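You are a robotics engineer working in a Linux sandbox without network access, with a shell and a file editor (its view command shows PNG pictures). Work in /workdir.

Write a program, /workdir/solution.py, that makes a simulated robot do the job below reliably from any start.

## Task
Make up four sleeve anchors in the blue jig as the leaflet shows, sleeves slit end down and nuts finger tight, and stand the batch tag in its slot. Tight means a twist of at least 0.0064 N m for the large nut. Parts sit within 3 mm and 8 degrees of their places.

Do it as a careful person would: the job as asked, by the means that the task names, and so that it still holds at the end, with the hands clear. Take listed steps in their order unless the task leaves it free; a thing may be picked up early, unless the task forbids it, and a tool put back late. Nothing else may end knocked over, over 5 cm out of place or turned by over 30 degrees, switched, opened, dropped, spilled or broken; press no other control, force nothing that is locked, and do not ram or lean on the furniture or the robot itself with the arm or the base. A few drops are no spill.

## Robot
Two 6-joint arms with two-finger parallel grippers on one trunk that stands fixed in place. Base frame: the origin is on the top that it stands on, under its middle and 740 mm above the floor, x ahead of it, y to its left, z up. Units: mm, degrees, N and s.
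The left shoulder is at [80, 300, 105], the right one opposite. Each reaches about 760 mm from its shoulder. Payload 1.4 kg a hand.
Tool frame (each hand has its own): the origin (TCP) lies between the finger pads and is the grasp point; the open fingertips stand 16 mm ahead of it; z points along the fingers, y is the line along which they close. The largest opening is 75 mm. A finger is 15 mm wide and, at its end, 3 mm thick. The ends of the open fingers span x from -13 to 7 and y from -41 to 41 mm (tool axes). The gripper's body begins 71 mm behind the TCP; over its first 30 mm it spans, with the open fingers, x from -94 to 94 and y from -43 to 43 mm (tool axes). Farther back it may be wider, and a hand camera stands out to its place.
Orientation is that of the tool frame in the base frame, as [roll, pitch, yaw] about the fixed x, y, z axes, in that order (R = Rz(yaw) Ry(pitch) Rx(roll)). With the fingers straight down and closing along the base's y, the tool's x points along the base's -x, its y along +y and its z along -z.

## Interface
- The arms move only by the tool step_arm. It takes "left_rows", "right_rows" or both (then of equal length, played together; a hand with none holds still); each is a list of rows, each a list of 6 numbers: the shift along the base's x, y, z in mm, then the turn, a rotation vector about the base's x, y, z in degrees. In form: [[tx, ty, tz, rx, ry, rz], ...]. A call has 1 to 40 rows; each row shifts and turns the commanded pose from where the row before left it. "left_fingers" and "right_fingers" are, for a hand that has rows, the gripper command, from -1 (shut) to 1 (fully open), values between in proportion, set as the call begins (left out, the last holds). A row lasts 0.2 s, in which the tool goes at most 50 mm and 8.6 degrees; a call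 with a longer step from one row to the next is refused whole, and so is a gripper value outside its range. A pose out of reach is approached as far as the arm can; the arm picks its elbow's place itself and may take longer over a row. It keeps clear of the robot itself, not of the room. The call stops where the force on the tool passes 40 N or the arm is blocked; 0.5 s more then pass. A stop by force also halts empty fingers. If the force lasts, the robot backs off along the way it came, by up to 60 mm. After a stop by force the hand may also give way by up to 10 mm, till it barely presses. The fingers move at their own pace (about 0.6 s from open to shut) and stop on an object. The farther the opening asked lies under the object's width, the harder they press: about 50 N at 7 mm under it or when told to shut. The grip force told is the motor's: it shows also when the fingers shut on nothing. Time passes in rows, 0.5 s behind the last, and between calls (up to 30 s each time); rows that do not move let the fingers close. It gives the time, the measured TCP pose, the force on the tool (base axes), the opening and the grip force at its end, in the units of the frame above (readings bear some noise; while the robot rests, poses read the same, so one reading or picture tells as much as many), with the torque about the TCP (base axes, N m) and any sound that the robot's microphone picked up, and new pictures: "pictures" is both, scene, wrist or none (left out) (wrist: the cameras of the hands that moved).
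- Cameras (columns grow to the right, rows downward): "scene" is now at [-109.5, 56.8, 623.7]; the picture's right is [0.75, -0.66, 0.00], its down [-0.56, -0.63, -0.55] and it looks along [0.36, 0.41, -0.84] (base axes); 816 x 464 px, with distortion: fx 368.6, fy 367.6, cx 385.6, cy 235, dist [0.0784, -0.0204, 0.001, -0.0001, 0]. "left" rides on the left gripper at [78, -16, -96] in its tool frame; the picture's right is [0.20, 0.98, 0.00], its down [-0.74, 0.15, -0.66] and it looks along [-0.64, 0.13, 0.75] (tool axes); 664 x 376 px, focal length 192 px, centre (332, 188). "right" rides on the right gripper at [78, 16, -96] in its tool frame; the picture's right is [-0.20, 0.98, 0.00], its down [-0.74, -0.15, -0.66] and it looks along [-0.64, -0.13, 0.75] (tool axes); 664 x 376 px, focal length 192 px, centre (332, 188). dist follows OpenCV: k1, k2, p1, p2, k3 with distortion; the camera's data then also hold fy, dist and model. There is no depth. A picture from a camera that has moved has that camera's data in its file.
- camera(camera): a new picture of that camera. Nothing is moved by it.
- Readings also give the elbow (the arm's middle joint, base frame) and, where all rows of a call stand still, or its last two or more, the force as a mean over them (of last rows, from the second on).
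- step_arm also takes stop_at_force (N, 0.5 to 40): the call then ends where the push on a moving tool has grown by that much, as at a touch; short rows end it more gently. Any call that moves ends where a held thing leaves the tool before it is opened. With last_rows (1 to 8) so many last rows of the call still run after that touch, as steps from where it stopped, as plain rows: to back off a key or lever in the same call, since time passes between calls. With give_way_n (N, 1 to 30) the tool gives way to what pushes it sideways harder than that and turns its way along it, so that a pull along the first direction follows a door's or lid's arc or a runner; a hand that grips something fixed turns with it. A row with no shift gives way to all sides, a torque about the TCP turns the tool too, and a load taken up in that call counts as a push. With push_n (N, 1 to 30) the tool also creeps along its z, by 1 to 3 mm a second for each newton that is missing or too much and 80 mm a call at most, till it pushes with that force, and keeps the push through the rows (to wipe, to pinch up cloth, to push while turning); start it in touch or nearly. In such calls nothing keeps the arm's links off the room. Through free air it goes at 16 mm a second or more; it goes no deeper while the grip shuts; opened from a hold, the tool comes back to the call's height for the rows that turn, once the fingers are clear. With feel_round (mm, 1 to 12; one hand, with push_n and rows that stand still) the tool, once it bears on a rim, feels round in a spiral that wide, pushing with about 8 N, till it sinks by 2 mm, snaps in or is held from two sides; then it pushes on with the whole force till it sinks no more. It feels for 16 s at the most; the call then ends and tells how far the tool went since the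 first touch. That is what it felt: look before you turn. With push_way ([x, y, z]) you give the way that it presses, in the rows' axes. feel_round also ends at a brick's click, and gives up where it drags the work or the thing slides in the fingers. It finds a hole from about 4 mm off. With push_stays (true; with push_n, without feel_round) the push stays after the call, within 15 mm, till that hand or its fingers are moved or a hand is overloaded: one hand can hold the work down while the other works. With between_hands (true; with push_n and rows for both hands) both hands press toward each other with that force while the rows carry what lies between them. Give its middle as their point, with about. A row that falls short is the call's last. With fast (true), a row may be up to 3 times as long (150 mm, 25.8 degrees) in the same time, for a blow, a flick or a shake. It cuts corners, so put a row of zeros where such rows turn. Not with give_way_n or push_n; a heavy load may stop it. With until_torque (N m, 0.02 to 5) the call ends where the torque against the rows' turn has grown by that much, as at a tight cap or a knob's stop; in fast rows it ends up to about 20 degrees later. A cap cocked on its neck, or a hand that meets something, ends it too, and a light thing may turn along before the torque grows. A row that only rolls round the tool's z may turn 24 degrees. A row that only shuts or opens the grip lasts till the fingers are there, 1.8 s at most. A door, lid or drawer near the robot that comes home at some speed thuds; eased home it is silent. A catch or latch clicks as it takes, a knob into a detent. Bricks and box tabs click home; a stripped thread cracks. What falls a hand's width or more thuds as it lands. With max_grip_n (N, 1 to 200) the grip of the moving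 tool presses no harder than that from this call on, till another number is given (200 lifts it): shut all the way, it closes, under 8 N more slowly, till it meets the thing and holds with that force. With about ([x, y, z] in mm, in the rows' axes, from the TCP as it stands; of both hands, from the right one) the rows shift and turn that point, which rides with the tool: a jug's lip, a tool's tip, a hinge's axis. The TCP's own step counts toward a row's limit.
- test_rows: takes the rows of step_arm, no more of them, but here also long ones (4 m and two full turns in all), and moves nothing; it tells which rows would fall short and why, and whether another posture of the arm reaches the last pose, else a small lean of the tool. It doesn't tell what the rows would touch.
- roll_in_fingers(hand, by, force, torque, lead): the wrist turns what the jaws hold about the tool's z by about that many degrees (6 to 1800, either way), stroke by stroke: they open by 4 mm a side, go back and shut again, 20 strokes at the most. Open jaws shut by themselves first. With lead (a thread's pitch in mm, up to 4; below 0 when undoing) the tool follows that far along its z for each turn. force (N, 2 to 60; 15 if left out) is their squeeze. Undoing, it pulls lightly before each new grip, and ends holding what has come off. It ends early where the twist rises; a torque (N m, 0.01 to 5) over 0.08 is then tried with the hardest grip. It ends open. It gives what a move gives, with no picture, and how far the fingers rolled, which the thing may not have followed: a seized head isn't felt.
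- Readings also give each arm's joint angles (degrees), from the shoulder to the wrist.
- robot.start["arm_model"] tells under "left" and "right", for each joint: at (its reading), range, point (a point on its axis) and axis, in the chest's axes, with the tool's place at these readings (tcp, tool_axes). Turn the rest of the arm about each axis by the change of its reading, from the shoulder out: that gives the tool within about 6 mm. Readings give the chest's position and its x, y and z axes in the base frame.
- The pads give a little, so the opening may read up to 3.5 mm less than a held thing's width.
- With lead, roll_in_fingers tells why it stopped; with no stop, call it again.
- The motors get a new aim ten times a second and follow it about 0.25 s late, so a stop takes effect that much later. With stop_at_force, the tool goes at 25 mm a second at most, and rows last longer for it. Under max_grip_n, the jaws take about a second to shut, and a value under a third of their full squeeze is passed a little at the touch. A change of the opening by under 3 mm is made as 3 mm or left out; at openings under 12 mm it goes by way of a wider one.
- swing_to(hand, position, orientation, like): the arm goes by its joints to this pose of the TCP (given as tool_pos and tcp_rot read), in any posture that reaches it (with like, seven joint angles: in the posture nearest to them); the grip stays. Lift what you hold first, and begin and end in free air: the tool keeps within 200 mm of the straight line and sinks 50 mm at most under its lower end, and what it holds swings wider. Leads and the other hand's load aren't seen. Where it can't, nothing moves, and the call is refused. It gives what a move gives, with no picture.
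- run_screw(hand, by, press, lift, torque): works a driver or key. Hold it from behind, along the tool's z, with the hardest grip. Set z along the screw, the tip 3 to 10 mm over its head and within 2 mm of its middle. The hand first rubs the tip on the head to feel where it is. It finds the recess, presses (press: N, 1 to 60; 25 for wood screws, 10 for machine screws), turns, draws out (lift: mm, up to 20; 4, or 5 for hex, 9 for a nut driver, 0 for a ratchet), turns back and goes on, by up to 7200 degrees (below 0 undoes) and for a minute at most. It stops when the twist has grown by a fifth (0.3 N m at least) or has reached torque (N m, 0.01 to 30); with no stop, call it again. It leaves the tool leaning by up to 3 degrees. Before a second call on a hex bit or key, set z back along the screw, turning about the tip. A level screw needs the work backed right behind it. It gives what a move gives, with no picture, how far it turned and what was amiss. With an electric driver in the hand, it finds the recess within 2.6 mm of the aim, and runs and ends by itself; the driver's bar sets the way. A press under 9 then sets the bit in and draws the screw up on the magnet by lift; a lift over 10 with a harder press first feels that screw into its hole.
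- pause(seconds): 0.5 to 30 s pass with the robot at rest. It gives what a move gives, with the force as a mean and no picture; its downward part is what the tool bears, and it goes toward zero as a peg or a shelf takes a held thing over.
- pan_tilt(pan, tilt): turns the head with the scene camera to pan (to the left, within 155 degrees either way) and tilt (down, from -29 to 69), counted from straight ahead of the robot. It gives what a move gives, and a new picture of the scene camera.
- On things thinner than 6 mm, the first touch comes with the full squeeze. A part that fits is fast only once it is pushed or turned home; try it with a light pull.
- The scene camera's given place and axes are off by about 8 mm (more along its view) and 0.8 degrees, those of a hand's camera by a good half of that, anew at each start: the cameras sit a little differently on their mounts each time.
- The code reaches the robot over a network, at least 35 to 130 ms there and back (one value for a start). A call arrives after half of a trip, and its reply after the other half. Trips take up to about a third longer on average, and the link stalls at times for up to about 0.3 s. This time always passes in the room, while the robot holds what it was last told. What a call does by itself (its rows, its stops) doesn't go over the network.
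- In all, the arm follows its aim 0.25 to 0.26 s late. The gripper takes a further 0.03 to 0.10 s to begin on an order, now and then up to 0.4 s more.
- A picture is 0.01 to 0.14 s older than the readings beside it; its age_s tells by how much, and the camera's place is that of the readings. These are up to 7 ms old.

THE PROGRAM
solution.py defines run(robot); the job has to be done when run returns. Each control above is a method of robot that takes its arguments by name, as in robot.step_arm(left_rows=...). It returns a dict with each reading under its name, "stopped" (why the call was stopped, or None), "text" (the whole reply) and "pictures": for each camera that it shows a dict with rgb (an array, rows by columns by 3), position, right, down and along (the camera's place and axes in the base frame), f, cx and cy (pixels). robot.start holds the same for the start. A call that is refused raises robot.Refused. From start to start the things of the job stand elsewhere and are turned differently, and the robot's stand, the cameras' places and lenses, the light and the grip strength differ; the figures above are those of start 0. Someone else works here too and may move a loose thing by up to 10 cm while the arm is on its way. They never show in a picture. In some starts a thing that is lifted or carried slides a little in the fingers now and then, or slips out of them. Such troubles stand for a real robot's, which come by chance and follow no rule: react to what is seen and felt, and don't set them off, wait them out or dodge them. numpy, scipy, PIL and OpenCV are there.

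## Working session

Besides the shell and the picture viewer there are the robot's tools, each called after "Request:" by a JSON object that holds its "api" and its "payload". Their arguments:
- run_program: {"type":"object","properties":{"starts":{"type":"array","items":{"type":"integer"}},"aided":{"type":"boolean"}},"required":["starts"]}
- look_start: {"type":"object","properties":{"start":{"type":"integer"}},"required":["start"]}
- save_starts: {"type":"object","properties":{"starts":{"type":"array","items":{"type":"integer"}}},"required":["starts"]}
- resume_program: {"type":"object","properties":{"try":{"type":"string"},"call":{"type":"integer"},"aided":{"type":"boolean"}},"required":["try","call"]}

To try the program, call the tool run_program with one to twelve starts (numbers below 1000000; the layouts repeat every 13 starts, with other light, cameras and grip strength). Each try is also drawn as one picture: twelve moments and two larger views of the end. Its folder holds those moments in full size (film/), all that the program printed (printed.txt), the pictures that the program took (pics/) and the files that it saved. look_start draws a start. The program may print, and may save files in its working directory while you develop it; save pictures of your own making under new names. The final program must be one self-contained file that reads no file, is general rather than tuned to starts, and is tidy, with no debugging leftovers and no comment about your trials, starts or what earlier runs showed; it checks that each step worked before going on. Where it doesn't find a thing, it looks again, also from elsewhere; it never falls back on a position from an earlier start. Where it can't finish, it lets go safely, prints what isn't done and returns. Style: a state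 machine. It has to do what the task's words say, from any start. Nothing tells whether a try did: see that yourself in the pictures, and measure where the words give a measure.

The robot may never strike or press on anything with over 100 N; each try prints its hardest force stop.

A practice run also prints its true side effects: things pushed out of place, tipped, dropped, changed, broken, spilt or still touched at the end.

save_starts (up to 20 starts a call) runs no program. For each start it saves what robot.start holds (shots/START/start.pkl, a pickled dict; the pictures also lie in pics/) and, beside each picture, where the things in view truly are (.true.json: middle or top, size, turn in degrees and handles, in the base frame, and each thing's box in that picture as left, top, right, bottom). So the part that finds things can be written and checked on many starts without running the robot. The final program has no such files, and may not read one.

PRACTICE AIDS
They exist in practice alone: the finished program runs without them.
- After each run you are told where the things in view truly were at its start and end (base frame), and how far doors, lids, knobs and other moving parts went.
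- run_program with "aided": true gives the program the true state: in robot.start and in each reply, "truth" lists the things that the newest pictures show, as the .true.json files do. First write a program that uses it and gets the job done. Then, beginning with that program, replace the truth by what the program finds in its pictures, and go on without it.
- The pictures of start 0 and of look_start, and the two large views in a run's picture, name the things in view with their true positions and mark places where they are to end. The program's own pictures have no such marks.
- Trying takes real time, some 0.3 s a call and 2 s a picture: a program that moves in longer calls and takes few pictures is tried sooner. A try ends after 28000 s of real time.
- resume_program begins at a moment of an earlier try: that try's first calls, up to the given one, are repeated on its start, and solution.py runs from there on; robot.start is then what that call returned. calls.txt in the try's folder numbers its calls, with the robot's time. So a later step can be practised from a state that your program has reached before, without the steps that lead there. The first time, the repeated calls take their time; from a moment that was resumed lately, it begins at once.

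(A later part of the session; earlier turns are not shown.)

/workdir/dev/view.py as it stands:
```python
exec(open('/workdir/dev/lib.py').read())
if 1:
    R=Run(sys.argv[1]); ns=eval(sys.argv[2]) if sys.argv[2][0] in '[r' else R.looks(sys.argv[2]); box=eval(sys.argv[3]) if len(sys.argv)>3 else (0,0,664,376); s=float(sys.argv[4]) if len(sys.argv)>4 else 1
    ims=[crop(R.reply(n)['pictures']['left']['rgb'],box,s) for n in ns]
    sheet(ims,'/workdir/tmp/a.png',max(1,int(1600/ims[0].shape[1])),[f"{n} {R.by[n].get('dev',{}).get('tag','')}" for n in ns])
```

View /workdir/runs/016_start1/film.png

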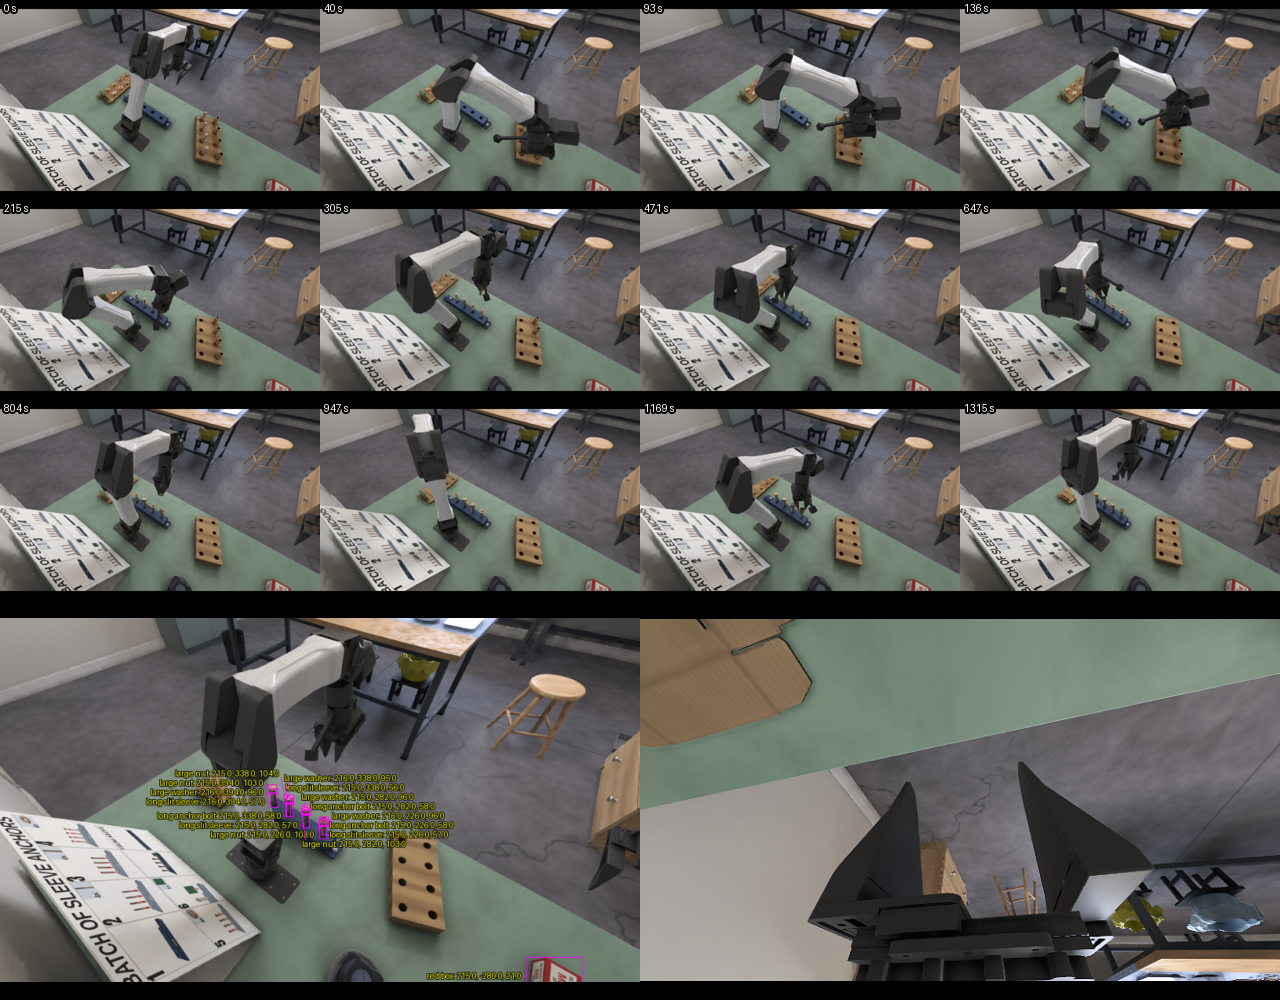

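```bash
cd /workdir && cat runs/016_start1/printed.txt && grep -v '^      \. ' runs/016_start1/dev.txt | grep -E 'inspect|seated|RECOVER|STOPPED|BAD|NOT SEEN|nut yaw|CHOOSE|stroke|find' | cut -c1-190
```

```text
    find jig None (np.float64(0.74), 431) [211.56 310.44  -1.57]
    find board None (np.float64(0.76), 334) [253.94 584.89   2.48]
    find rack None (np.float64(0.72), 716) [266.47  -9.86  23.95]
CHOOSE None None t 27.10
    find rack (np.float64(0.66), 747) None [266.47  -9.85  23.95]
    seated 8.57 8
    inspect 0.67/79 [-0.31 -0.07  2.34 -0.08 -0.06 -0.  ] ('TRUTH', [215.0, 338.0, 58.0], 153.0, 0)
CHOOSE bolt (0, 28) t 73.40
    find rack (np.float64(0.66), 693) None [266.65  -9.92  24.08]
    seated 9.05 8
    inspect 0.80/80 [-0.34 -0.38  2.15  0.22 -0.09  0.  ] ('TRUTH', [215.0, 282.0, 58.0], -152.0, 0)
CHOOSE bolt (0, -28) t 121.70
    find rack (np.float64(0.68), 578) None [266.71  -9.2   24.22]
    seated 8.22 8
    inspect 0.90/79 [-0.19 -0.1   2.42  0.05 -0.04 -0.  ] ('TRUTH', [215.0, 394.0, 58.0], 152.0, 0)
CHOOSE bolt (0, 84) t 172.00
    find rack (np.float64(0.71), 442) None [267.03  -9.32  24.07]
    seated 7.79 8
    inspect 0.86/80 [-0.48 -0.31  2.07  0.29 -0.15 -0.  ] ('TRUTH', [215.0, 226.0, 58.0], 171.0, 0)
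CHOOSE bolt (0, -84) t 222.80
    find rack (np.float64(0.74), 500) None [266.29  -9.51  24.  ]
    seated 19.97 19
    inspect 0.58/103 [ 0.17  0.09  1.07 -0.05  0.08 -0.  ] ('TRUTH', [214.0, 338.0, 57.0], 151.0, 0)
CHOOSE sleeve (0, 28) t 276.60
    find rack (np.float64(0.75), 431) None [265.83  -9.61  24.27]
    seated 19.83 19
    inspect 0.50/103 [-0.03  0.08  1.03  0.02  0.04 -0.  ] ('TRUTH', [214.0, 282.0, 57.0], -116.0, 1)
CHOOSE sleeve (0, -28) t 331.20
    find rack (np.float64(0.76), 360) None [266.4   -9.4   24.26]
    seated 20.17 19
    inspect 0.59/103 [-0.14  0.33  2.31 -0.08 -0.07 -0.  ] ('TRUTH', [215.0, 394.0, 57.0], 126.0, 0)
CHOOSE sleeve (0, 84) t 383.70
    find rack (np.float64(0.78), 278) None [266.88  -9.16  24.27]
    seated 19.65 19
    inspect 0.64/103 [ 0.08 -0.1   0.94  0.08  0.04 -0.  ] ('TRUTH', [215.0, 226.0, 57.0], -175.0, 0)
CHOOSE sleeve (0, -84) t 439.30
    find board (np.float64(0.79), 313) None [252.11 584.89   2.6 ]
    seated 94.49 95
    inspect 0.69/50 [ 0.02  0.11  1.01 -0.    0.01 -0.  ] ('TRUTH', [214.0, 338.0, 96.0], 34.0, 0)
CHOOSE washer (0, 28) t 482.10
    find board (np.float64(0.8), 236) None [253.07 584.96   2.5 ]
    seated 95.88 95
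    inspect 0.77/51 [ 0.43 -0.26 -0.28  0.01  0.    0.  ] ('TRUTH', [214.0, 282.0, 96.0], 31.0, 0)
CHOOSE washer (0, -28) t 519.60
    find board (np.float64(0.79), 193) None [252.82 584.2    2.5 ]
    seated 95.46 95
    inspect 0.68/50 [-0.23  0.26  0.99 -0.    0.   -0.  ] ('TRUTH', [214.0, 394.0, 96.0], 76.0, 0)
CHOOSE washer (0, 84) t 558.00
    find board (np.float64(0.79), 169) None [252.93 584.19   2.46]
    seated 95.20 95
    inspect 0.65/51 [-0.05  0.22  0.96 -0.   -0.    0.  ] ('TRUTH', [214.0, 227.0, 96.0], 26.0, 0)
CHOOSE washer (0, -84) t 598.60
    find board (np.float64(0.85), 105) None [252.84 583.99   2.37]
    nut yaw 40.19 0.62 [-61.78  28.38  14.15] 39
    inspect 0.64/76 [ 0.24 -0.48 11.7   0.02  0.   10.72] 
    stroke 0 [ -1.07  -1.13 123.31] [0.5 1.2 3.5] [-0.01, 0.02, 0.08] 18.60 
    stroke 1 [ -1.09  -2.43 124.46] [-0.1  1.2  7.5] [-0.11, 0.08, 0.02] 18.60 
    stroke 2 [ -1.59  -2.83 122.65] [2.6 0.7 2.3] [-0.04, 0.04, 0.01] 18.60 
    stroke 3 [ -1.56  -2.72 121.65] [0.2 0.1 3.2] [-0.05, 0.04, 0.01] 18.60 
    stroke 4 [ -1.86  -2.82 120.16] [1.4 0.3 2.6] [-0.01, 0.01, 0.01] 18.60 
    stroke 5 [ -0.95  -2.31 118.55] [1.3 0.3 2.1] [-0.02, 0.04, -0.02] 18.60 
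    stroke 6 [ -0.97  -3.22 117.46] [1.7 0.6 1.1] [0.04, 0.03, 0.02] 18.60 
    stroke 7 [ -0.22  -3.1  115.38] [1.3 0.3 2.6] [-0.05, -0.03, 0.04] 18.60 
    stroke 8 [ -0.45  -2.31 114.65] [-0.3  0.6  2.1] [0.0, -0.04, 0.04] 18.60 
    stroke 9 [  1.55  -2.41 115.07] [0.6 0.4 2.7] [-0.06, -0.05, 0.04] 19.00 
    stroke 10 [  1.72  -2.23 115.14] [0.3 0.3 2.3] [0.01, -0.03, 0.03] 19.00 
    stroke 11 [  1.63  -2.02 115.24] [0.  0.3 1.7] [-0.02, -0.04, 0.05] 19.00 
    stroke 12 [  1.02  -1.73 112.15] [ 0.1 -0.2  8.3] [-0.13, 0.05, 0.04] 21.10 
    stroke 13 [ -3.25  -1.52 114.14] [ 0.  -0.9 11.4] [-0.18, 0.17, 0.05] 18.80 
    inspect 0.65/76 [ 0.6  -0.13  2.56  0.01  0.02 20.6 ] 
CHOOSE nut (0, 28) t 773.10
    find board (np.float64(0.89), 110) None [251.73 584.28   2.7 ]
    nut yaw 25.10 0.58 [-5.1  28.1  14.33] 26
    inspect 0.70/75 [-0.11  0.03 12.89  0.01 -0.   50.45] ('TRUTH', [215.0, 282.0, 112.0], -38.0, 0)
    stroke 0 [  0.04  -2.22 123.26] [0.7 0.4 3.1] [-0.03, 0.03, 0.0] 18.60 ('TRUTH', [214.0, 283.0, 111.0], 130.0, 1)
    stroke 1 [  0.24  -3.02 124.6 ] [ 1.6 -0.5  6.2] [-0.1, 0.0, 0.01] 18.50 ('TRUTH', [214.0, 282.0, 111.0], -49.0, 1)
    stroke 2 [  0.77  -2.8  124.01] [ 2.1 -0.4  3.2] [-0.02, 0.02, 0.02] 18.50 ('TRUTH', [214.0, 282.0, 110.0], 131.0, 1)
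    stroke 3 [  0.16  -3.1  122.22] [ 2.  -0.9  2.6] [-0.07, 0.01, 0.03] 18.30 ('TRUTH', [214.0, 283.0, 109.0], -49.0, 1)
    stroke 4 [  0.98  -3.2  121.89] [ 1.7 -0.9  2.4] [-0.07, -0.02, -0.01] 18.50 ('TRUTH', [215.0, 282.0, 108.0], 131.0, 0)
    stroke 5 [ -0.22  -3.09 121.53] [ 1.4 -0.4  4. ] [-0.06, 0.02, 0.0] 18.30 ('TRUTH', [213.0, 283.0, 107.0], -48.0, 1)
    stroke 6 [  0.51  -2.98 120.44] [1.5 0.7 4. ] [-0.08, 0.02, 0.03] 18.30 ('TRUTH', [214.0, 283.0, 106.0], 132.0, 1)
    stroke 7 [  0.37  -3.48 119.52] [1.6 0.7 2.3] [0.0, 0.01, -0.03] 18.30 ('TRUTH', [214.0, 283.0, 105.0], -49.0, 1)
    stroke 8 [  0.63  -3.66 118.88] [ 1.2 -0.4  2.9] [-0.09, -0.02, 0.0] 18.30 ('TRUTH', [214.0, 283.0, 105.0], 132.0, 1)
    stroke 9 [  0.01  -3.17 118.43] [ 1.1 -0.2  2.5] [-0.03, 0.0, 0.06] 18.20 ('TRUTH', [214.0, 282.0, 104.0], -49.0, 1)
    stroke 10 [  0.01  -3.17 118.33] [1.9 0.8 3.7] [-0.06, 0.0, -0.01] 18.20 ('TRUTH', [214.0, 282.0, 103.0], 131.0, 1)
    stroke 11 [  0.11  -3.47 118.15] [ 1.3 -0.3  4.6] [-0.08, 0.01, 0.04] 18.30 ('TRUTH', [214.0, 283.0, 103.0], -49.0, 1)
    stroke 12 [ -0.37  -2.16 117.98] [-1.3 -1.3 10.8] [-0.21, 0.13, 0.1] 17.90 ('TRUTH', [213.0, 283.0, 103.0], 131.0, 1)
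    stroke 13 [ -0.51  -3.17 117.77] [ 0.6 -0.8 12.9] [-0.19, 0.13, 0.06] 17.90 ('TRUTH', [213.0, 283.0, 103.0], -48.0, 2)
    inspect 0.71/76 [ 0.19 -0.03  2.48 -0.   -0.01 40.26] ('TRUTH', [215.0, 282.0, 103.0], -49.0, 0)
CHOOSE nut (0, -28) t 939.20
    find board (np.float64(0.81), 137) None [251.5  584.34   2.69]
    nut yaw 14.96 0.52 [50.68 28.13 14.29] 13
    inspect 0.70/76 [ 0.43  0.19 11.66 -0.01  0.02 30.16] ('TRUTH', [215.0, 394.0, 112.0], 1.0, 0)
    stroke 0 [  0.76  -2.03 123.46] [1.9 1.2 3.9] [-0.06, 0.02, 0.03] 18.60 ('TRUTH', [214.0, 394.0, 111.0], 167.0, 1)
    stroke 1 [  0.16  -2.41 124.19] [0.7 0.1 5.3] [-0.12, -0.05, 0.03] 18.60 ('TRUTH', [213.0, 393.0, 111.0], -12.0, 1)
    stroke 2 [  1.47  -2.51 123.58] [1.8 0.5 1.1] [0.03, -0.05, 0.03] 18.50 ('TRUTH', [214.0, 394.0, 110.0], 169.0, 1)
    stroke 3 [  0.96  -2.42 122.86] [0.3 0.1 0.6] [-0.02, 0.02, -0.02] 18.60 ('TRUTH', [214.0, 393.0, 109.0], -12.0, 1)
    stroke 4 [  1.3   -1.41 120.85] [2.5 1.  2.2] [-0.01, -0.03, 0.01] 18.60 ('TRUTH', [215.0, 394.0, 108.0], 168.0, 0)
    stroke 5 [  0.57  -2.84 120.65] [1.4 0.4 2.1] [-0.04, 0.03, 0.06] 18.60 ('TRUTH', [214.0, 393.0, 107.0], -12.0, 1)
    stroke 6 [  0.28  -2.55 120.9 ] [1.6 2.1 3.2] [-0.05, 0.04, 0.03] 18.60 ('TRUTH', [214.0, 392.0, 106.0], 169.0, 1)
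    stroke 7 [  0.38  -2.53 120.05] [-1.   2.   0.5] [0.0, 0.07, 0.01] 18.60 ('TRUTH', [214.0, 393.0, 105.0], -11.0, 1)
    stroke 8 [  0.11  -2.41 118.86] [0.9 1.1 3. ] [0.0, -0.02, 0.03] 18.60 ('TRUTH', [213.0, 393.0, 105.0], 168.0, 1)
    stroke 9 [  1.09  -2.34 118.23] [1.4 1.4 3. ] [0.01, -0.02, 0.05] 18.60 ('TRUTH', [214.0, 393.0, 104.0], -11.0, 1)
    stroke 10 [  0.2   -2.22 119.24] [0.5 0.4 2.7] [-0.03, -0.03, 0.04] 18.50 ('TRUTH', [214.0, 393.0, 103.0], 169.0, 1)
    stroke 11 [ -0.2   -2.53 119.14] [0.8 0.4 1.4] [-0.01, 0.02, -0.01] 18.60 ('TRUTH', [214.0, 392.0, 103.0], -11.0, 2)
    stroke 12 [ -0.63  -2.15 119.06] [-1.   0.1 10.1] [-0.17, -0.02, 0.04] 18.20 ('TRUTH', [214.0, 392.0, 103.0], 169.0, 2)
    stroke 13 [ -0.12  -2.14 118.97] [ 0.8 -0.5 10. ] [-0.16, 0.03, 0.06] 18.10 ('TRUTH', [213.0, 393.0, 103.0], -11.0, 2)
    inspect 0.68/76 [-0.    0.15  3.91 -0.   -0.01 19.75] ('TRUTH', [215.0, 394.0, 103.0], -11.0, 0)
CHOOSE nut (0, 84) t 1103.30
    find board (np.float64(0.81), 148) None [251.97 583.99   2.75]
    nut yaw 0.11 0.62 [106.35  28.02  14.14] 0
    inspect 0.58/76 [ 0.18 -0.46 11.7   0.04  0.   39.82] ('TRUTH', [215.0, 226.0, 112.0], -55.0, 0)
    stroke 0 [ -0.58  -1.16 124.6 ] [1.7 0.  4.5] [0.0, 0.04, 0.05] 18.60 ('TRUTH', [213.0, 226.0, 112.0], 137.0, 1)
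    stroke 1 [  0.36  -2.27 124.26] [ 1.1 -0.1  5.1] [-0.07, 0.09, 0.01] 18.50 ('TRUTH', [214.0, 224.0, 111.0], -44.0, 1)
    stroke 2 [ -0.79  -2.45 123.01] [ 0.1 -0.8  0.7] [-0.01, 0.0, 0.03] 18.60 ('TRUTH', [214.0, 225.0, 110.0], 136.0, 1)
    stroke 3 [ -0.67  -2.15 122.23] [2.3 0.3 2. ] [-0.04, 0.05, 0.04] 18.60 ('TRUTH', [213.0, 224.0, 109.0], -43.0, 1)
    stroke 4 [ -0.77  -1.85 121.91] [ 1.9 -0.3  0.9] [-0.05, -0.05, 0.01] 18.60 ('TRUTH', [214.0, 225.0, 108.0], 136.0, 1)
    stroke 5 [  0.11  -2.76 121.46] [1.6 0.3 0.7] [-0.04, 0.03, 0.02] 18.60 ('TRUTH', [214.0, 224.0, 107.0], -43.0, 1)
    stroke 6 [ -0.2   -2.26 121.26] [ 1.1 -0.7  3.3] [-0.05, 0.04, 0.03] 18.50 ('TRUTH', [214.0, 224.0, 106.0], 136.0, 1)
    stroke 7 [  0.09  -2.34 119.45] [0.9 0.9 1.2] [-0.05, -0.03, 0.03] 18.50 ('TRUTH', [214.0, 224.0, 105.0], -43.0, 2)
    stroke 8 [ -0.13  -2.53 118.73] [ 1.4 -0.3  0.4] [0.0, -0.05, 0.01] 18.50 ('TRUTH', [214.0, 224.0, 105.0], 136.0, 1)
    stroke 9 [ -0.42  -3.04 118.84] [ 1.8 -0.8  1. ] [-0.03, -0.01, 0.04] 18.60 ('TRUTH', [215.0, 224.0, 104.0], -44.0, 1)
    stroke 10 [  0.18  -2.25 119.01] [ 3.4 -0.2  0.4] [0.0, -0.08, 0.02] 18.50 ('TRUTH', [214.0, 224.0, 103.0], 136.0, 2)
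    stroke 11 [ -0.35  -2.34 119.63] [ 1.8 -0.2  1.5] [-0.01, -0.09, 0.0] 18.50 ('TRUTH', [214.0, 224.0, 103.0], -44.0, 1)
    stroke 12 [ -0.84  -1.73 119.38] [-0.4 -0.7  8.5] [-0.12, 0.18, 0.02] 18.10 ('TRUTH', [213.0, 225.0, 103.0], 137.0, 2)
    stroke 13 [ -0.86  -1.74 119.67] [ 0.4 -0.1  9.2] [-0.08, 0.19, 0.06] 18.10 ('TRUTH', [213.0, 225.0, 103.0], -43.0, 2)
    inspect 0.64/76 [ 0.56 -0.26  2.48  0.02  0.01 40.3 ] ('TRUTH', [215.0, 226.0, 103.0], -43.0, 0)
CHOOSE nut (0, -84) t 1263.80
    find board (np.float64(0.73), 157) None [252.26 584.03   2.51]
    seated 3.78 9
    inspect 0.62/45 [ 0.17  0.01  4.    0.03  0.05 90.  ] ('TRUTH', [205.0, 465.0, 42.0], 89.0, 17)
CHOOSE tag (np.float64(-10.1), np.float64(150.55)) t 1308.90
```

```bash
cd /workdir && awk '/CHOOSE nut \(0, -84\)/,0' runs/016_start1/dev.txt | cut -c1-230; python3 dev/view.py 016_start1 tag "(180,30,400,300)" 1.3
```

```text
CHOOSE nut (0, -84) t 1263.80
APPROACH tag (np.float64(-10.1), np.float64(150.55)) t 1263.80
    travel legs 1 gap 21.34
      . 716 [123.98 582.85 164.31] F [ 0.  -2.3 -2. ] w 31.10  
  [716] tag watch: h97 shift [ 0. -0.  0.]
    find board (np.float64(0.73), 157) None [252.26 584.03   2.51]
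    grip lean 0 turn 17.25 r 288.09 gap 55.00
    travel legs 1 gap 19.48
      . 717 [129.32 579.36  99.69] F [-0.5 -2.5 -0.3] w 31.10  
  [717] tag above: h98 board 70/185 shift [0.15 0.07 0.18]
TAKE tag (np.float64(-10.1), np.float64(150.55)) t 1275.50
      . 718 [132.55 580.64  63.69] F [-0.3  0.7  1.6] w 31.10  
      . 719 [131.9  578.92  58.37] F [ 0.1 -1.4  1.6] w 31.10  
      . 720 [131.6  578.83  58.47] F [-0.2  0.2  0.5] w 31.10  
  [720] tag around: h97 board 73/158 shift [-0.18 -0.07  0.08]
      . 721 [131.86 578.6   57.13] F [-0.5 -0.6  1.3] w 31.10  
      . 722 [131.97 579.19  56.34] F [0.3 0.8 2.1] w 1.10  
LIFT tag (np.float64(-10.1), np.float64(150.55)) t 1282.80
      . 723 [131.92 578.18  84.52] F [ 0.1 -0.5 -1.4] w 1.10  
      . 724 [131.71 578.3  109.14] F [-0.2 -0.4 -2.8] w 1.10  
  [724] tag lifted: shift [0. 0. 0.]
    gauge 0.73/25 9 [ 0.1  -0.    0.04  0.04  0.01  0.  ] other 0.73/25 9 [ 0.1  -0.    0.04  0.04  0.01  0.  ] ('TRUTH', [-3.7, 2.0, -0.7], 1)
CARRY tag (np.float64(-10.1), np.float64(150.55)) t 1286.00
    travel legs 1 gap 49.96
      . 725 [246.53 496.79 115.77] F [1.3 2.3 0.5] w 1.10  
  [725] tag near: jig 56/138 shift [-0.45  0.34  0.29]
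    gauge 0.89/25 13 [ 0.2   0.03  0.09  0.06 -0.11  0.  ] other 0.89/25 13 [ 0.2   0.03  0.09  0.06 -0.11  0.  ] ('TRUTH', [-4.2, 3.8, 0.3], 1)
AIM tag (np.float64(-10.1), np.float64(150.55)) t 1289.10
      . 726 [205.99 457.39  83.43] F [1.4 1.8 1.3] w 1.10  
  [726] tag high: jig 67/65 shift [ 0.22 -0.19 -0.14]
    gauge 0.77/25 10 [ 0.15  0.08  0.11  0.08 -0.1   0.  ] other 0.76/34 14 [  0.01   0.01 -20.03   0.03   0.02   0.  ] ('TRUTH', [-3.7, 1.8, 0.1], 1)
      . 727 [207.71 456.04  91.15] F [-1.3 -1.  -1.6] w 1.10  
      . 728 [208.7  458.25  91.44] F [-1.9 -2.3 -2.1] w 1.10  
      . 729 [209.62 457.28  91.33] F [0.1 2.2 0. ] w 1.10  
      . 730 [208.2  457.11  91.27] F [1.8 1.6 0.7] w 1.10  
      . 731 [208.2  457.01  91.27] F [1.3 1.7 0.4] w 1.10  
  [731] tag hover: jig 72/68 shift [ 0.03 -0.06 -0.01]
    gauge 0.64/33 10 [ 0.19  0.15  0.12  0.15 -0.14  0.  ] other 0.69/32 11 [ 0.16  0.07  2.09  0.07 -0.11  0.  ] ('TRUTH', [-3.3, 2.7, 20.0], 1)
INSERT tag (np.float64(-10.1), np.float64(150.55)) t 1296.20
      . 732 [207.81 457.11  91.27] F [ 0.7 -0.3  0. ] w 1.10  
      . 733 [208.22 456.68  90.67] F [ 0.6 -0.6  0.9] w 1.10  
      . 734 [207.83 456.6   89.05] F [-0.1  0.   1.1] w 1.10  
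    down 26 err [-0.47 -0.32  0.93]
      . 735 [207.67 456.58  85.73] F [-0.1 -0.7  1. ] w 1.10  
    down 24 err [-0.75 -0.44 -0.39]
      . 736 [207.67 456.28  85.34] F [ 0.  -0.3  1.5] w 1.10  
    down 22 err [-0.74 -0.75  1.21]
      . 737 [208.1  457.26  81.92] F [-0.5  0.7  1.3] w 1.10  
    down 19 err [-0.31  0.23  0.79]
      . 738 [208.41 457.35  80.15] F [0.  0.1 0.8] w 1.10  
    down 16 err [0.21 0.42 2.02]
      . 739 [207.75 456.41  74.26] F [ 0.3 -0.2  0.9] w 1.10  
    down 12 err [-0.33 -0.52  0.13]
      . 740 [208.   455.75  69.74] F [-0.7  0.4  1.4] w 1.10  
    down 8 err [-0.3  -1.17 -0.39]
      . 741 [207.74 456.45  65.91] F [0.4 0.5 0.2] w 1.10  
    down 4 err [-0.68 -0.58 -0.22]
    seated 3.78 9
      . 742 [207.74 456.44  65.71] F [-0.6 -1.7  0.1] w 1.10  
RELEASE tag (np.float64(-10.1), np.float64(150.55)) t 1305.60
      . 743 [207.92 456.78  65.74] F [ 1.2 -1.   1.8] w 30.10  
CHECK tag (np.float64(-10.1), np.float64(150.55)) t 1307.00
      . 744 [208.37 455.58  97.74] F [-0.4  0.8 -2.4] w 30.10  
  [744] tag check: h91 jig 65/115 shift [-0.04  0.3  -0.01]
    inspect 0.62/45 [ 0.17  0.01  4.    0.03  0.05 90.  ] ('TRUTH', [205.0, 465.0, 42.0], 89.0, 17)
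CHOOSE tag (np.float64(-10.1), np.float64(150.55)) t 1308.90
FINISH tag (np.float64(-10.1), np.float64(150.55)) t 1308.90
      . 745 [208.27 455.24 147.08] F [-1.2  0.7 -2. ] w 30.10  
    travel legs 1 gap 45.73
      . 746 [347.93 295.79 183.  ] F [-2.   1.5 -1.7] w 30.10  
  [746] end: h88 jig 0/0 shift [-0. -0.  0.]
```

View /workdir/tmp/a.png

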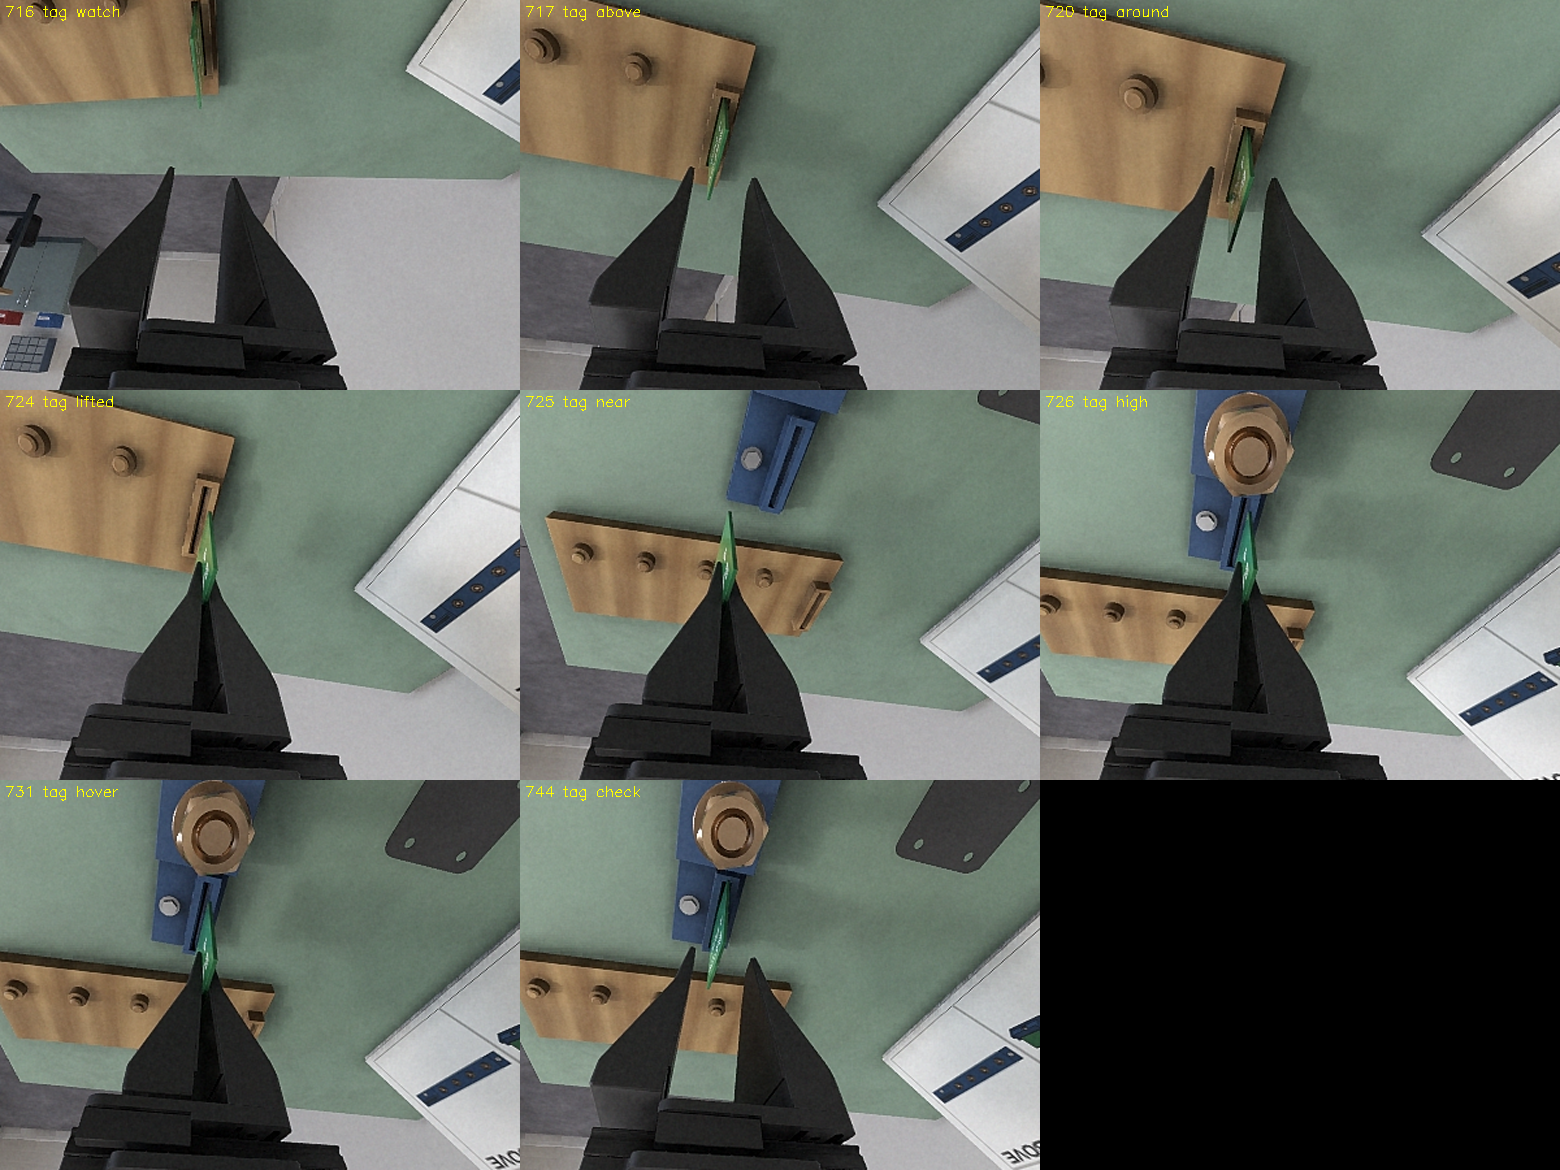

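```bash
cd /workdir && grep -E 'gauge|^  \[' runs/016_start1/dev.txt | grep -B1 gauge | grep -v '^--' | paste - - | sed -E 's/shift \[[^]]*\]//; s/ +/ /g' | cut -c1-215 | head -70
```

```text
 [17] bolt lifted: 	 gauge 0.73/52 20 [ 0.26 0.14 0.41 0.08 -0.2 -0. ] other 0.73/52 20 [ 0.26 0.14 0.41 0.08 -0.2 -0. ] ('TRUTH', [1.6, 4.1, 0.6], 0)
 [18] bolt near: jig 81/186 	 gauge 0.90/51 28 [ 0.46 0.06 0.53 0.03 -0.31 0. ] other 0.90/51 28 [ 0.46 0.06 0.53 0.03 -0.31 0. ] ('TRUTH', [-2.1, 4.1, 1.0], 0)
 [19] bolt high: jig 81/360 	 gauge 0.89/51 27 [-0.24 -0.14 0.1 -0.09 0.2 0. ] other 0.89/51 27 [-0.24 -0.14 0.1 -0.09 0.2 0. ] ('TRUTH', [-2.2, 3.7, -0.8], 0)
 [24] bolt hover: jig 80/361 	 gauge 0.82/51 24 [-0.19 0.05 0.05 0.04 0.14 -0. ] other 0.82/51 24 [-0.19 0.05 0.05 0.04 0.14 -0. ] ('TRUTH', [-1.9, 3.8, -0.4], 0)
 [47] bolt lifted: 	 gauge 0.66/51 16 [ 0.2 -0.07 0. -0.04 -0.16 -0. ] other 0.66/51 16 [ 0.2 -0.07 0. -0.04 -0.16 -0. ] ('TRUTH', [-0.0, 4.1, 0.1], 1)
 [48] bolt near: jig 66/273 	 gauge 0.87/51 26 [ 0.07 0.1 0.16 0.05 -0.08 -0. ] other 0.87/51 26 [ 0.07 0.1 0.16 0.05 -0.08 -0. ] ('TRUTH', [-1.6, 3.3, -0.3], 1)
 [49] bolt high: jig 69/332 	 gauge 0.82/51 24 [-0.43 0.15 0.14 0.09 0.31 -0. ] other 0.82/51 24 [-0.43 0.15 0.14 0.09 0.31 -0. ] ('TRUTH', [-2.0, 4.1, -1.0], 1)
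 [54] bolt hover: jig 72/324 	 gauge 0.78/51 22 [-0.05 0. 0.06 -0.01 0.01 -0. ] other 0.78/51 22 [-0.05 0. 0.06 -0.01 0.01 -0. ] ('TRUTH', [-1.1, 3.6, -1.3], 1)
 [76] bolt lifted: 	 gauge 0.78/50 21 [ 0.15 0.09 -0.04 0.05 -0.2 -0. ] other 0.78/50 21 [ 0.15 0.09 -0.04 0.05 -0.2 -0. ] ('TRUTH', [-0.6, 4.6, 0.1], 0)
 [77] bolt near: jig 86/137 	 gauge 0.84/51 25 [-0. 0.19 0.02 0.09 -0.07 -0. ] other 0.84/51 25 [-0. 0.19 0.02 0.09 -0.07 -0. ] ('TRUTH', [-3.1, 3.6, -0.0], 0)
 [78] bolt high: jig 73/377 	 gauge 0.88/50 26 [-0.04 0.08 -0.08 0.02 -0.02 0. ] other 0.88/50 26 [-0.04 0.08 -0.08 0.02 -0.02 0. ] ('TRUTH', [-3.5, 2.9, -0.9], 0)
 [81] bolt hover: jig 70/365 	 gauge 0.84/50 25 [-0.05 0.03 0.04 -0. 0.03 -0. ] other 0.83/52 25 [ 1.18 0.2 -1.78 0.1 -0.93 -0. ] ('TRUTH', [-3.4, 3.7, -0.0], 0)
 [109] bolt lifted: 	 gauge 0.79/53 23 [-0.26 0.22 0.02 0.14 0.16 -0. ] other 0.79/53 23 [-0.26 0.22 0.02 0.14 0.16 -0. ] ('TRUTH', [-1.8, 5.2, 0.7], 0)
 [110] bolt near: jig 65/303 	 gauge 0.90/52 29 [ 0.14 0.01 0.15 -0.01 -0.13 0. ] other 0.90/52 29 [ 0.14 0.01 0.15 -0.01 -0.13 0. ] ('TRUTH', [-2.0, 4.0, 0.8], 1)
 [111] bolt high: jig 69/353 	 gauge 0.84/52 26 [-0.39 0.12 0.16 0.07 0.29 -0. ] other 0.84/52 26 [-0.39 0.12 0.16 0.07 0.29 -0. ] ('TRUTH', [-2.3, 3.2, 0.2], 1)
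 [114] bolt hover: jig 66/338 	 gauge 0.84/52 25 [ 0.06 -0.01 0.12 -0.02 -0.07 0. ] other 0.84/52 25 [ 0.06 -0.01 0.12 -0.02 -0.07 0. ] ('TRUTH', [-1.5, 4.0, -0.1], 1)
 [140] sleeve lifted: 	 gauge 0.85/40 20 [ 0.54 -0.08 0.66 -0.07 -0.44 -0. ] other 0.85/40 20 [ 0.54 -0.08 0.66 -0.07 -0.44 -0. ] ('TRUTH', [1.0, 3.8, -0.1], 0)
 [141] sleeve near: jig 66/117 	 gauge 0.84/40 20 [ 0.03 0.08 -0. 0.05 -0.04 0. ] other 0.84/40 20 [ 0.03 0.08 -0. 0.05 -0.04 0. ] ('TRUTH', [-2.3, 4.1, -0.7], 0)
 [142] sleeve high: jig 72/259 	 gauge 0.88/40 21 [-0.07 0.09 0.05 0.06 0.07 -0. ] other 0.88/40 21 [-0.07 0.09 0.05 0.06 0.07 -0. ] ('TRUTH', [-2.4, 3.5, -0.8], 1)
 [145] sleeve hover: jig 73/267 	 gauge 0.78/40 17 [-0.13 -0.01 0.14 -0.01 0.23 0. ] other 0.78/40 17 [-0.13 -0.01 0.14 -0.01 0.23 0. ] ('TRUTH', [-3.2, 3.5, -0.6], 0)
 [171] sleeve lifted: 	 gauge 0.86/40 21 [ 0.25 0.1 0.11 0.07 -0.3 0. ] other 0.86/40 21 [ 0.25 0.1 0.11 0.07 -0.3 0. ] ('TRUTH', [0.2, 4.3, -0.0], 0)
 [172] sleeve near: jig 72/184 	 gauge 0.84/40 20 [-0.04 0.04 0.17 0.03 0.12 -0. ] other 0.84/40 20 [-0.04 0.04 0.17 0.03 0.12 -0. ] ('TRUTH', [-2.2, 3.7, -0.3], 0)
 [173] sleeve high: jig 63/274 	 gauge 0.83/40 19 [-0.09 0.04 0.05 0.02 0.16 -0. ] other 0.83/40 19 [-0.09 0.04 0.05 0.02 0.16 -0. ] ('TRUTH', [-2.4, 4.0, -0.4], 0)
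 [175] sleeve hover: jig 66/278 	 gauge 0.81/40 18 [-0.09 0.02 -0.03 0. 0.15 -0. ] other 0.81/40 18 [-0.09 0.02 -0.03 0. 0.15 -0. ] ('TRUTH', [-2.0, 3.2, -0.5], 1)
 [203] sleeve lifted: 	 gauge 0.83/39 19 [-0.02 0.07 0.36 0.05 0.12 0. ] other 0.83/39 19 [-0.02 0.07 0.36 0.05 0.12 0. ] ('TRUTH', [-0.2, 4.8, -0.8], 1)
 [204] sleeve near: jig 81/71 	 gauge 0.78/39 17 [ 0.1 -0.01 -0.01 -0. -0.04 0. ] other 0.78/39 17 [ 0.1 -0.01 -0.01 -0. -0.04 0. ] ('TRUTH', [-2.9, 3.4, -0.6], 0)
 [205] sleeve high: jig 69/335 	 gauge 0.87/39 20 [-0.09 0.05 0.01 0.03 0.14 -0. ] other 0.87/39 20 [-0.09 0.05 0.01 0.03 0.14 -0. ] ('TRUTH', [-3.2, 3.1, -1.6], 0)
 [209] sleeve hover: jig 70/338 	 gauge 0.85/39 19 [-0.01 0.01 0.01 0. 0.07 -0. ] other 0.85/39 19 [-0.01 0.01 0.01 0. 0.07 -0. ] ('TRUTH', [-3.0, 3.6, -1.0], 1)
 [234] sleeve lifted: 	 gauge 0.81/39 18 [ 0.22 -0.09 0.36 -0.07 -0.19 0. ] other 0.81/39 18 [ 0.22 -0.09 0.36 -0.07 -0.19 0. ] ('TRUTH', [-0.5, 5.0, 0.5], 1)
 [235] sleeve near: jig 57/236 	 gauge 0.84/39 19 [-0.04 -0.04 0.12 -0.02 0.09 0. ] other 0.84/39 19 [-0.04 -0.04 0.12 -0.02 0.09 0. ] ('TRUTH', [-2.0, 3.7, -0.1], 1)
 [236] sleeve high: jig 65/299 	 gauge 0.85/39 20 [-0.15 0.05 0.04 0.02 0.13 -0. ] other 0.85/39 20 [-0.15 0.05 0.04 0.02 0.13 -0. ] ('TRUTH', [-3.0, 3.9, -0.1], 0)
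 [241] sleeve hover: jig 65/304 	 gauge 0.82/39 18 [-0.15 0.03 0.1 0. 0.18 -0. ] other 0.84/39 19 [-0.58 -0.03 0.79 -0.02 0.41 -0. ] ('TRUTH', [-2.9, 3.2, -0.3], 0)
 [269] washer lifted: 	 gauge 0.82/36 17 [-0.46 0.05 -0.96 0.02 -0.01 0. ] other 0.82/36 17 [-0.46 0.05 -0.96 0.02 -0.01 0. ] ('TRUTH', [-6.1, 1.5, -0.9], 1)
 [270] washer near: jig 62/195 	 gauge 0.88/36 19 [-0.08 0.07 0.02 0.02 -0.11 0. ] other 0.88/36 19 [-0.08 0.07 0.02 0.02 -0.11 0. ] ('TRUTH', [-4.4, 3.7, 1.3], 0)
 [271] washer high: jig 67/280 	 gauge 0.88/36 19 [-0.06 0.05 0.02 0.01 -0.16 -0. ] other 0.88/36 19 [-0.06 0.05 0.02 0.01 -0.16 -0. ] ('TRUTH', [-3.9, 2.8, 0.0], 1)
 [276] washer hover: jig 66/286 	 gauge 0.88/35 18 [-0.05 0.04 0.05 0.01 -0.06 0. ] other 0.88/35 18 [-0.05 0.04 0.05 0.01 -0.06 0. ] ('TRUTH', [-4.0, 2.7, 0.6], 0)
 [298] washer lifted: 	 gauge 0.87/36 19 [ 0.13 -0.01 0.3 0. 0.09 0. ] other 0.87/36 19 [ 0.13 -0.01 0.3 0. 0.09 0. ] ('TRUTH', [-5.0, 3.6, -1.4], 1)
 [299] washer near: jig 63/216 	 gauge 0.91/36 20 [ 0.01 0. 0. -0. 0.08 -0. ] other 0.91/36 20 [ 0.01 0. 0. -0. 0.08 -0. ] ('TRUTH', [-2.6, 4.8, -0.8], 1)
 [300] washer high: jig 66/309 	 gauge 0.91/36 20 [ 0. -0.01 -0.03 -0. 0.06 -0. ] other 0.91/36 20 [ 0. -0.01 -0.03 -0. 0.06 -0. ] ('TRUTH', [-1.9, 4.1, -0.9], 1)
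 [304] washer hover: jig 67/308 	 gauge 0.86/36 19 [-0.01 0. -0.02 0. -0.01 -0. ] other 0.86/36 19 [-0.01 0. -0.02 0. -0.01 -0. ] ('TRUTH', [-2.5, 4.1, -1.5], 1)
 [323] washer lifted: 	 gauge 0.78/36 16 [ 0.02 0.06 0.25 0.01 0.19 -0. ] other 0.80/36 16 [-0.5 0.05 0.94 0.02 0.55 -0. ] ('TRUTH', [-5.2, 4.4, -1.0], 1)
 [324] washer near: jig 64/164 	 gauge 0.87/36 19 [-0.06 0.05 0.02 0.01 0.13 -0. ] other 0.87/36 19 [-0.06 0.05 0.02 0.01 0.13 -0. ] ('TRUTH', [-3.3, 3.4, -0.4], 1)
 [325] washer high: jig 68/215 	 gauge 0.89/36 20 [-0.04 0.04 0. 0.01 0.01 -0. ] other 0.89/36 20 [-0.04 0.04 0. 0.01 0.01 -0. ] ('TRUTH', [-3.5, 2.6, -1.1], 1)
 [329] washer hover: jig 67/215 	 gauge 0.86/36 18 [-0.03 0.04 0.01 0. 0.03 0. ] other 0.86/36 18 [-0.03 0.04 0.01 0. 0.03 0. ] ('TRUTH', [-3.2, 2.4, -1.0], 1)
 [348] washer lifted: 	 gauge 0.81/36 17 [0.16 0.02 0.49 0.01 0.01 0. ] other 0.81/36 17 [0.16 0.02 0.49 0.01 0.01 0. ] ('TRUTH', [-5.1, 5.2, -0.5], 0)
 [349] washer near: jig 75/80 	 gauge 0.82/36 17 [0.02 0.02 0.08 0.01 0.19 0. ] other 0.82/36 17 [-0.47 -0.02 0.71 -0.01 0.55 -0. ] ('TRUTH', [-1.2, 4.9, -0.3], 1)
 [350] washer high: jig 72/242 	 gauge 0.83/36 17 [-0.02 0.02 -0.04 0.01 0.15 0. ] other 0.83/36 17 [-0.02 0.02 -0.04 0.01 0.15 0. ] ('TRUTH', [-2.0, 3.5, -1.0], 1)
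 [355] washer hover: jig 69/247 	 gauge 0.77/36 15 [ 0. 0.01 0.01 0.01 0.13 -0. ] other 0.77/36 15 [ 0. 0.01 0.01 0.01 0.13 -0. ] ('TRUTH', [-1.7, 4.3, -0.6], 1)
 [377] nut lifted: 	 gauge 0.64/39 11 [ 0.6 0.01 0.92 0.01 -0.38 -0.14] other 0.64/39 11 [ 0.6 0.01 0.92 0.01 -0.38 -0.14] ('TRUTH', [-3.8, 4.5, -0.5], 0)
 [378] nut near: jig 80/136 	 gauge 0.67/39 13 [ 0.16 -0.02 0.1 -0.01 -0.16 0.04] other 0.67/39 13 [ 0.72 0.02 -0.88 0. -0.52 -0.12] ('TRUTH', [-3.1, 4.4, -1.5], 1)
 [379] nut high: jig 57/222 	 gauge 0.71/39 14 [ 0.03 -0.01 -0.09 -0. -0.1 -0.02] other 0.71/39 14 [ 0.03 -0.01 -0.09 -0. -0.1 -0.02] 
 [383] nut hover: jig 57/219 	 gauge 0.63/39 11 [-0.02 0. -0.04 0. -0.02 0.01] other 0.63/39 11 [-0.02 0. -0.04 0. -0.02 0.01] 
 [466] nut lifted: 	 gauge 0.65/39 12 [ 0.37 0.02 0.5 0.01 -0.41 0.01] other 0.65/39 12 [ 0.37 0.02 0.5 0.01 -0.41 0.01] ('TRUTH', [-4.2, 3.7, -0.2], 1)
 [467] nut near: jig 82/180 	 gauge 0.77/39 16 [ 0.1 0. 0.02 -0. -0.23 0.02] other 0.77/39 16 [ 0.1 0. 0.02 -0. -0.23 0.02] ('TRUTH', [-2.7, 4.4, -0.4], 1)
 [468] nut high: jig 61/286 	 gauge 0.72/39 15 [ 0.01 0.02 -0.02 0.01 -0.14 0.06] other 0.72/39 15 [ 0.01 0.02 -0.02 0.01 -0.14 0.06] ('TRUTH', [-2.9, 3.6, -0.9], 0)
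 [473] nut hover: jig 61/282 	 gauge 0.60/39 10 [-0.02 0.03 0.03 0.01 -0.03 0.1 ] other 0.60/39 10 [-0.02 0.03 0.03 0.01 -0.03 0.1 ] ('TRUTH', [-2.3, 4.2, -0.5], 0)
 [553] nut lifted: 	 gauge 0.68/39 13 [ 0.14 -0.01 0.09 0.01 -0.15 -0.07] other 0.68/39 13 [ 0.14 -0.01 0.09 0.01 -0.15 -0.07] ('TRUTH', [-4.9, 4.8, -0.6], 1)
 [554] nut near: jig 64/176 	 gauge 0.71/38 14 [ 0.07 -0.02 -0.01 -0.01 -0.11 0.03] other 0.71/38 14 [ 0.07 -0.02 -0.01 -0.01 -0.11 0.03] ('TRUTH', [-3.6, 3.0, -0.9], 0)
 [555] nut high: jig 57/153 	 gauge 0.64/38 11 [ 0.03 -0.01 -0.02 -0. -0.11 0.06] other 0.64/38 11 [ 0.03 -0.01 -0.02 -0. -0.11 0.06] ('TRUTH', [-3.5, 2.4, -0.1], 1)
 [560] nut hover: jig 57/141 	 gauge 0.59/38 9 [ 0.02 -0. -0.02 0. -0.09 0.03] other 0.59/38 9 [ 0.02 -0. -0.02 0. -0.09 0.03] ('TRUTH', [-4.1, 2.4, -0.3], 1)
 [641] nut lifted: 	 gauge 0.62/38 10 [ 0.26 0. 0.33 0.01 -0.35 -0.03] other 0.64/38 11 [-0.35 -0.02 1.25 -0. 0.22 -0.12] ('TRUTH', [-4.3, 4.5, -0.4], 0)
 [642] nut near: jig 47/291 	 gauge 0.81/38 17 [ 0.07 0.02 0.09 0.01 -0.19 -0.07] other 0.81/38 17 [ 0.07 0.02 0.09 0.01 -0.19 -0.07] ('TRUTH', [-1.8, 4.1, -0.0], 1)
 [643] nut high: jig 64/291 	 gauge 0.78/39 17 [-0.02 0.03 -0.01 0.02 -0.11 -0.1 ] other 0.78/39 17 [-0.02 0.03 -0.01 0.02 -0.11 -0.1 ] ('TRUTH', [-2.4, 3.8, -0.3], 0)
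 [646] nut hover: jig 64/289 	 gauge 0.65/39 12 [-0.01 0.01 0.01 0.01 -0.02 -0.01] other 0.65/39 12 [-0.01 0.01 0.01 0.01 -0.02 -0.01] ('TRUTH', [-2.7, 3.6, -0.3], 0)
 [724] tag lifted: 	 gauge 0.73/25 9 [ 0.1 -0. 0.04 0.04 0.01 0. ] other 0.73/25 9 [ 0.1 -0. 0.04 0.04 0.01 0. ] ('TRUTH', [-3.7, 2.0, -0.7], 1)
 [725] tag near: jig 56/138 	 gauge 0.89/25 13 [ 0.2 0.03 0.09 0.06 -0.11 0. ] other 0.89/25 13 [ 0.2 0.03 0.09 0.06 -0.11 0. ] ('TRUTH', [-4.2, 3.8, 0.3], 1)
 [726] tag high: jig 67/65 	 gauge 0.77/25 10 [ 0.15 0.08 0.11 0.08 -0.1 0. ] other 0.76/34 14 [ 0.01 0.01 -20.03 0.03 0.02 0. ] ('TRUTH', [-3.7, 1.8, 0.1], 1)
 [731] tag hover: jig 72/68 	 gauge 0.64/33 10 [ 0.19 0.15 0.12 0.15 -0.14 0. ] other 0.69/32 11 [ 0.16 0.07 2.09 0.07 -0.11 0. ] ('TRUTH', [-3.3, 2.7, 20.0], 1)
```

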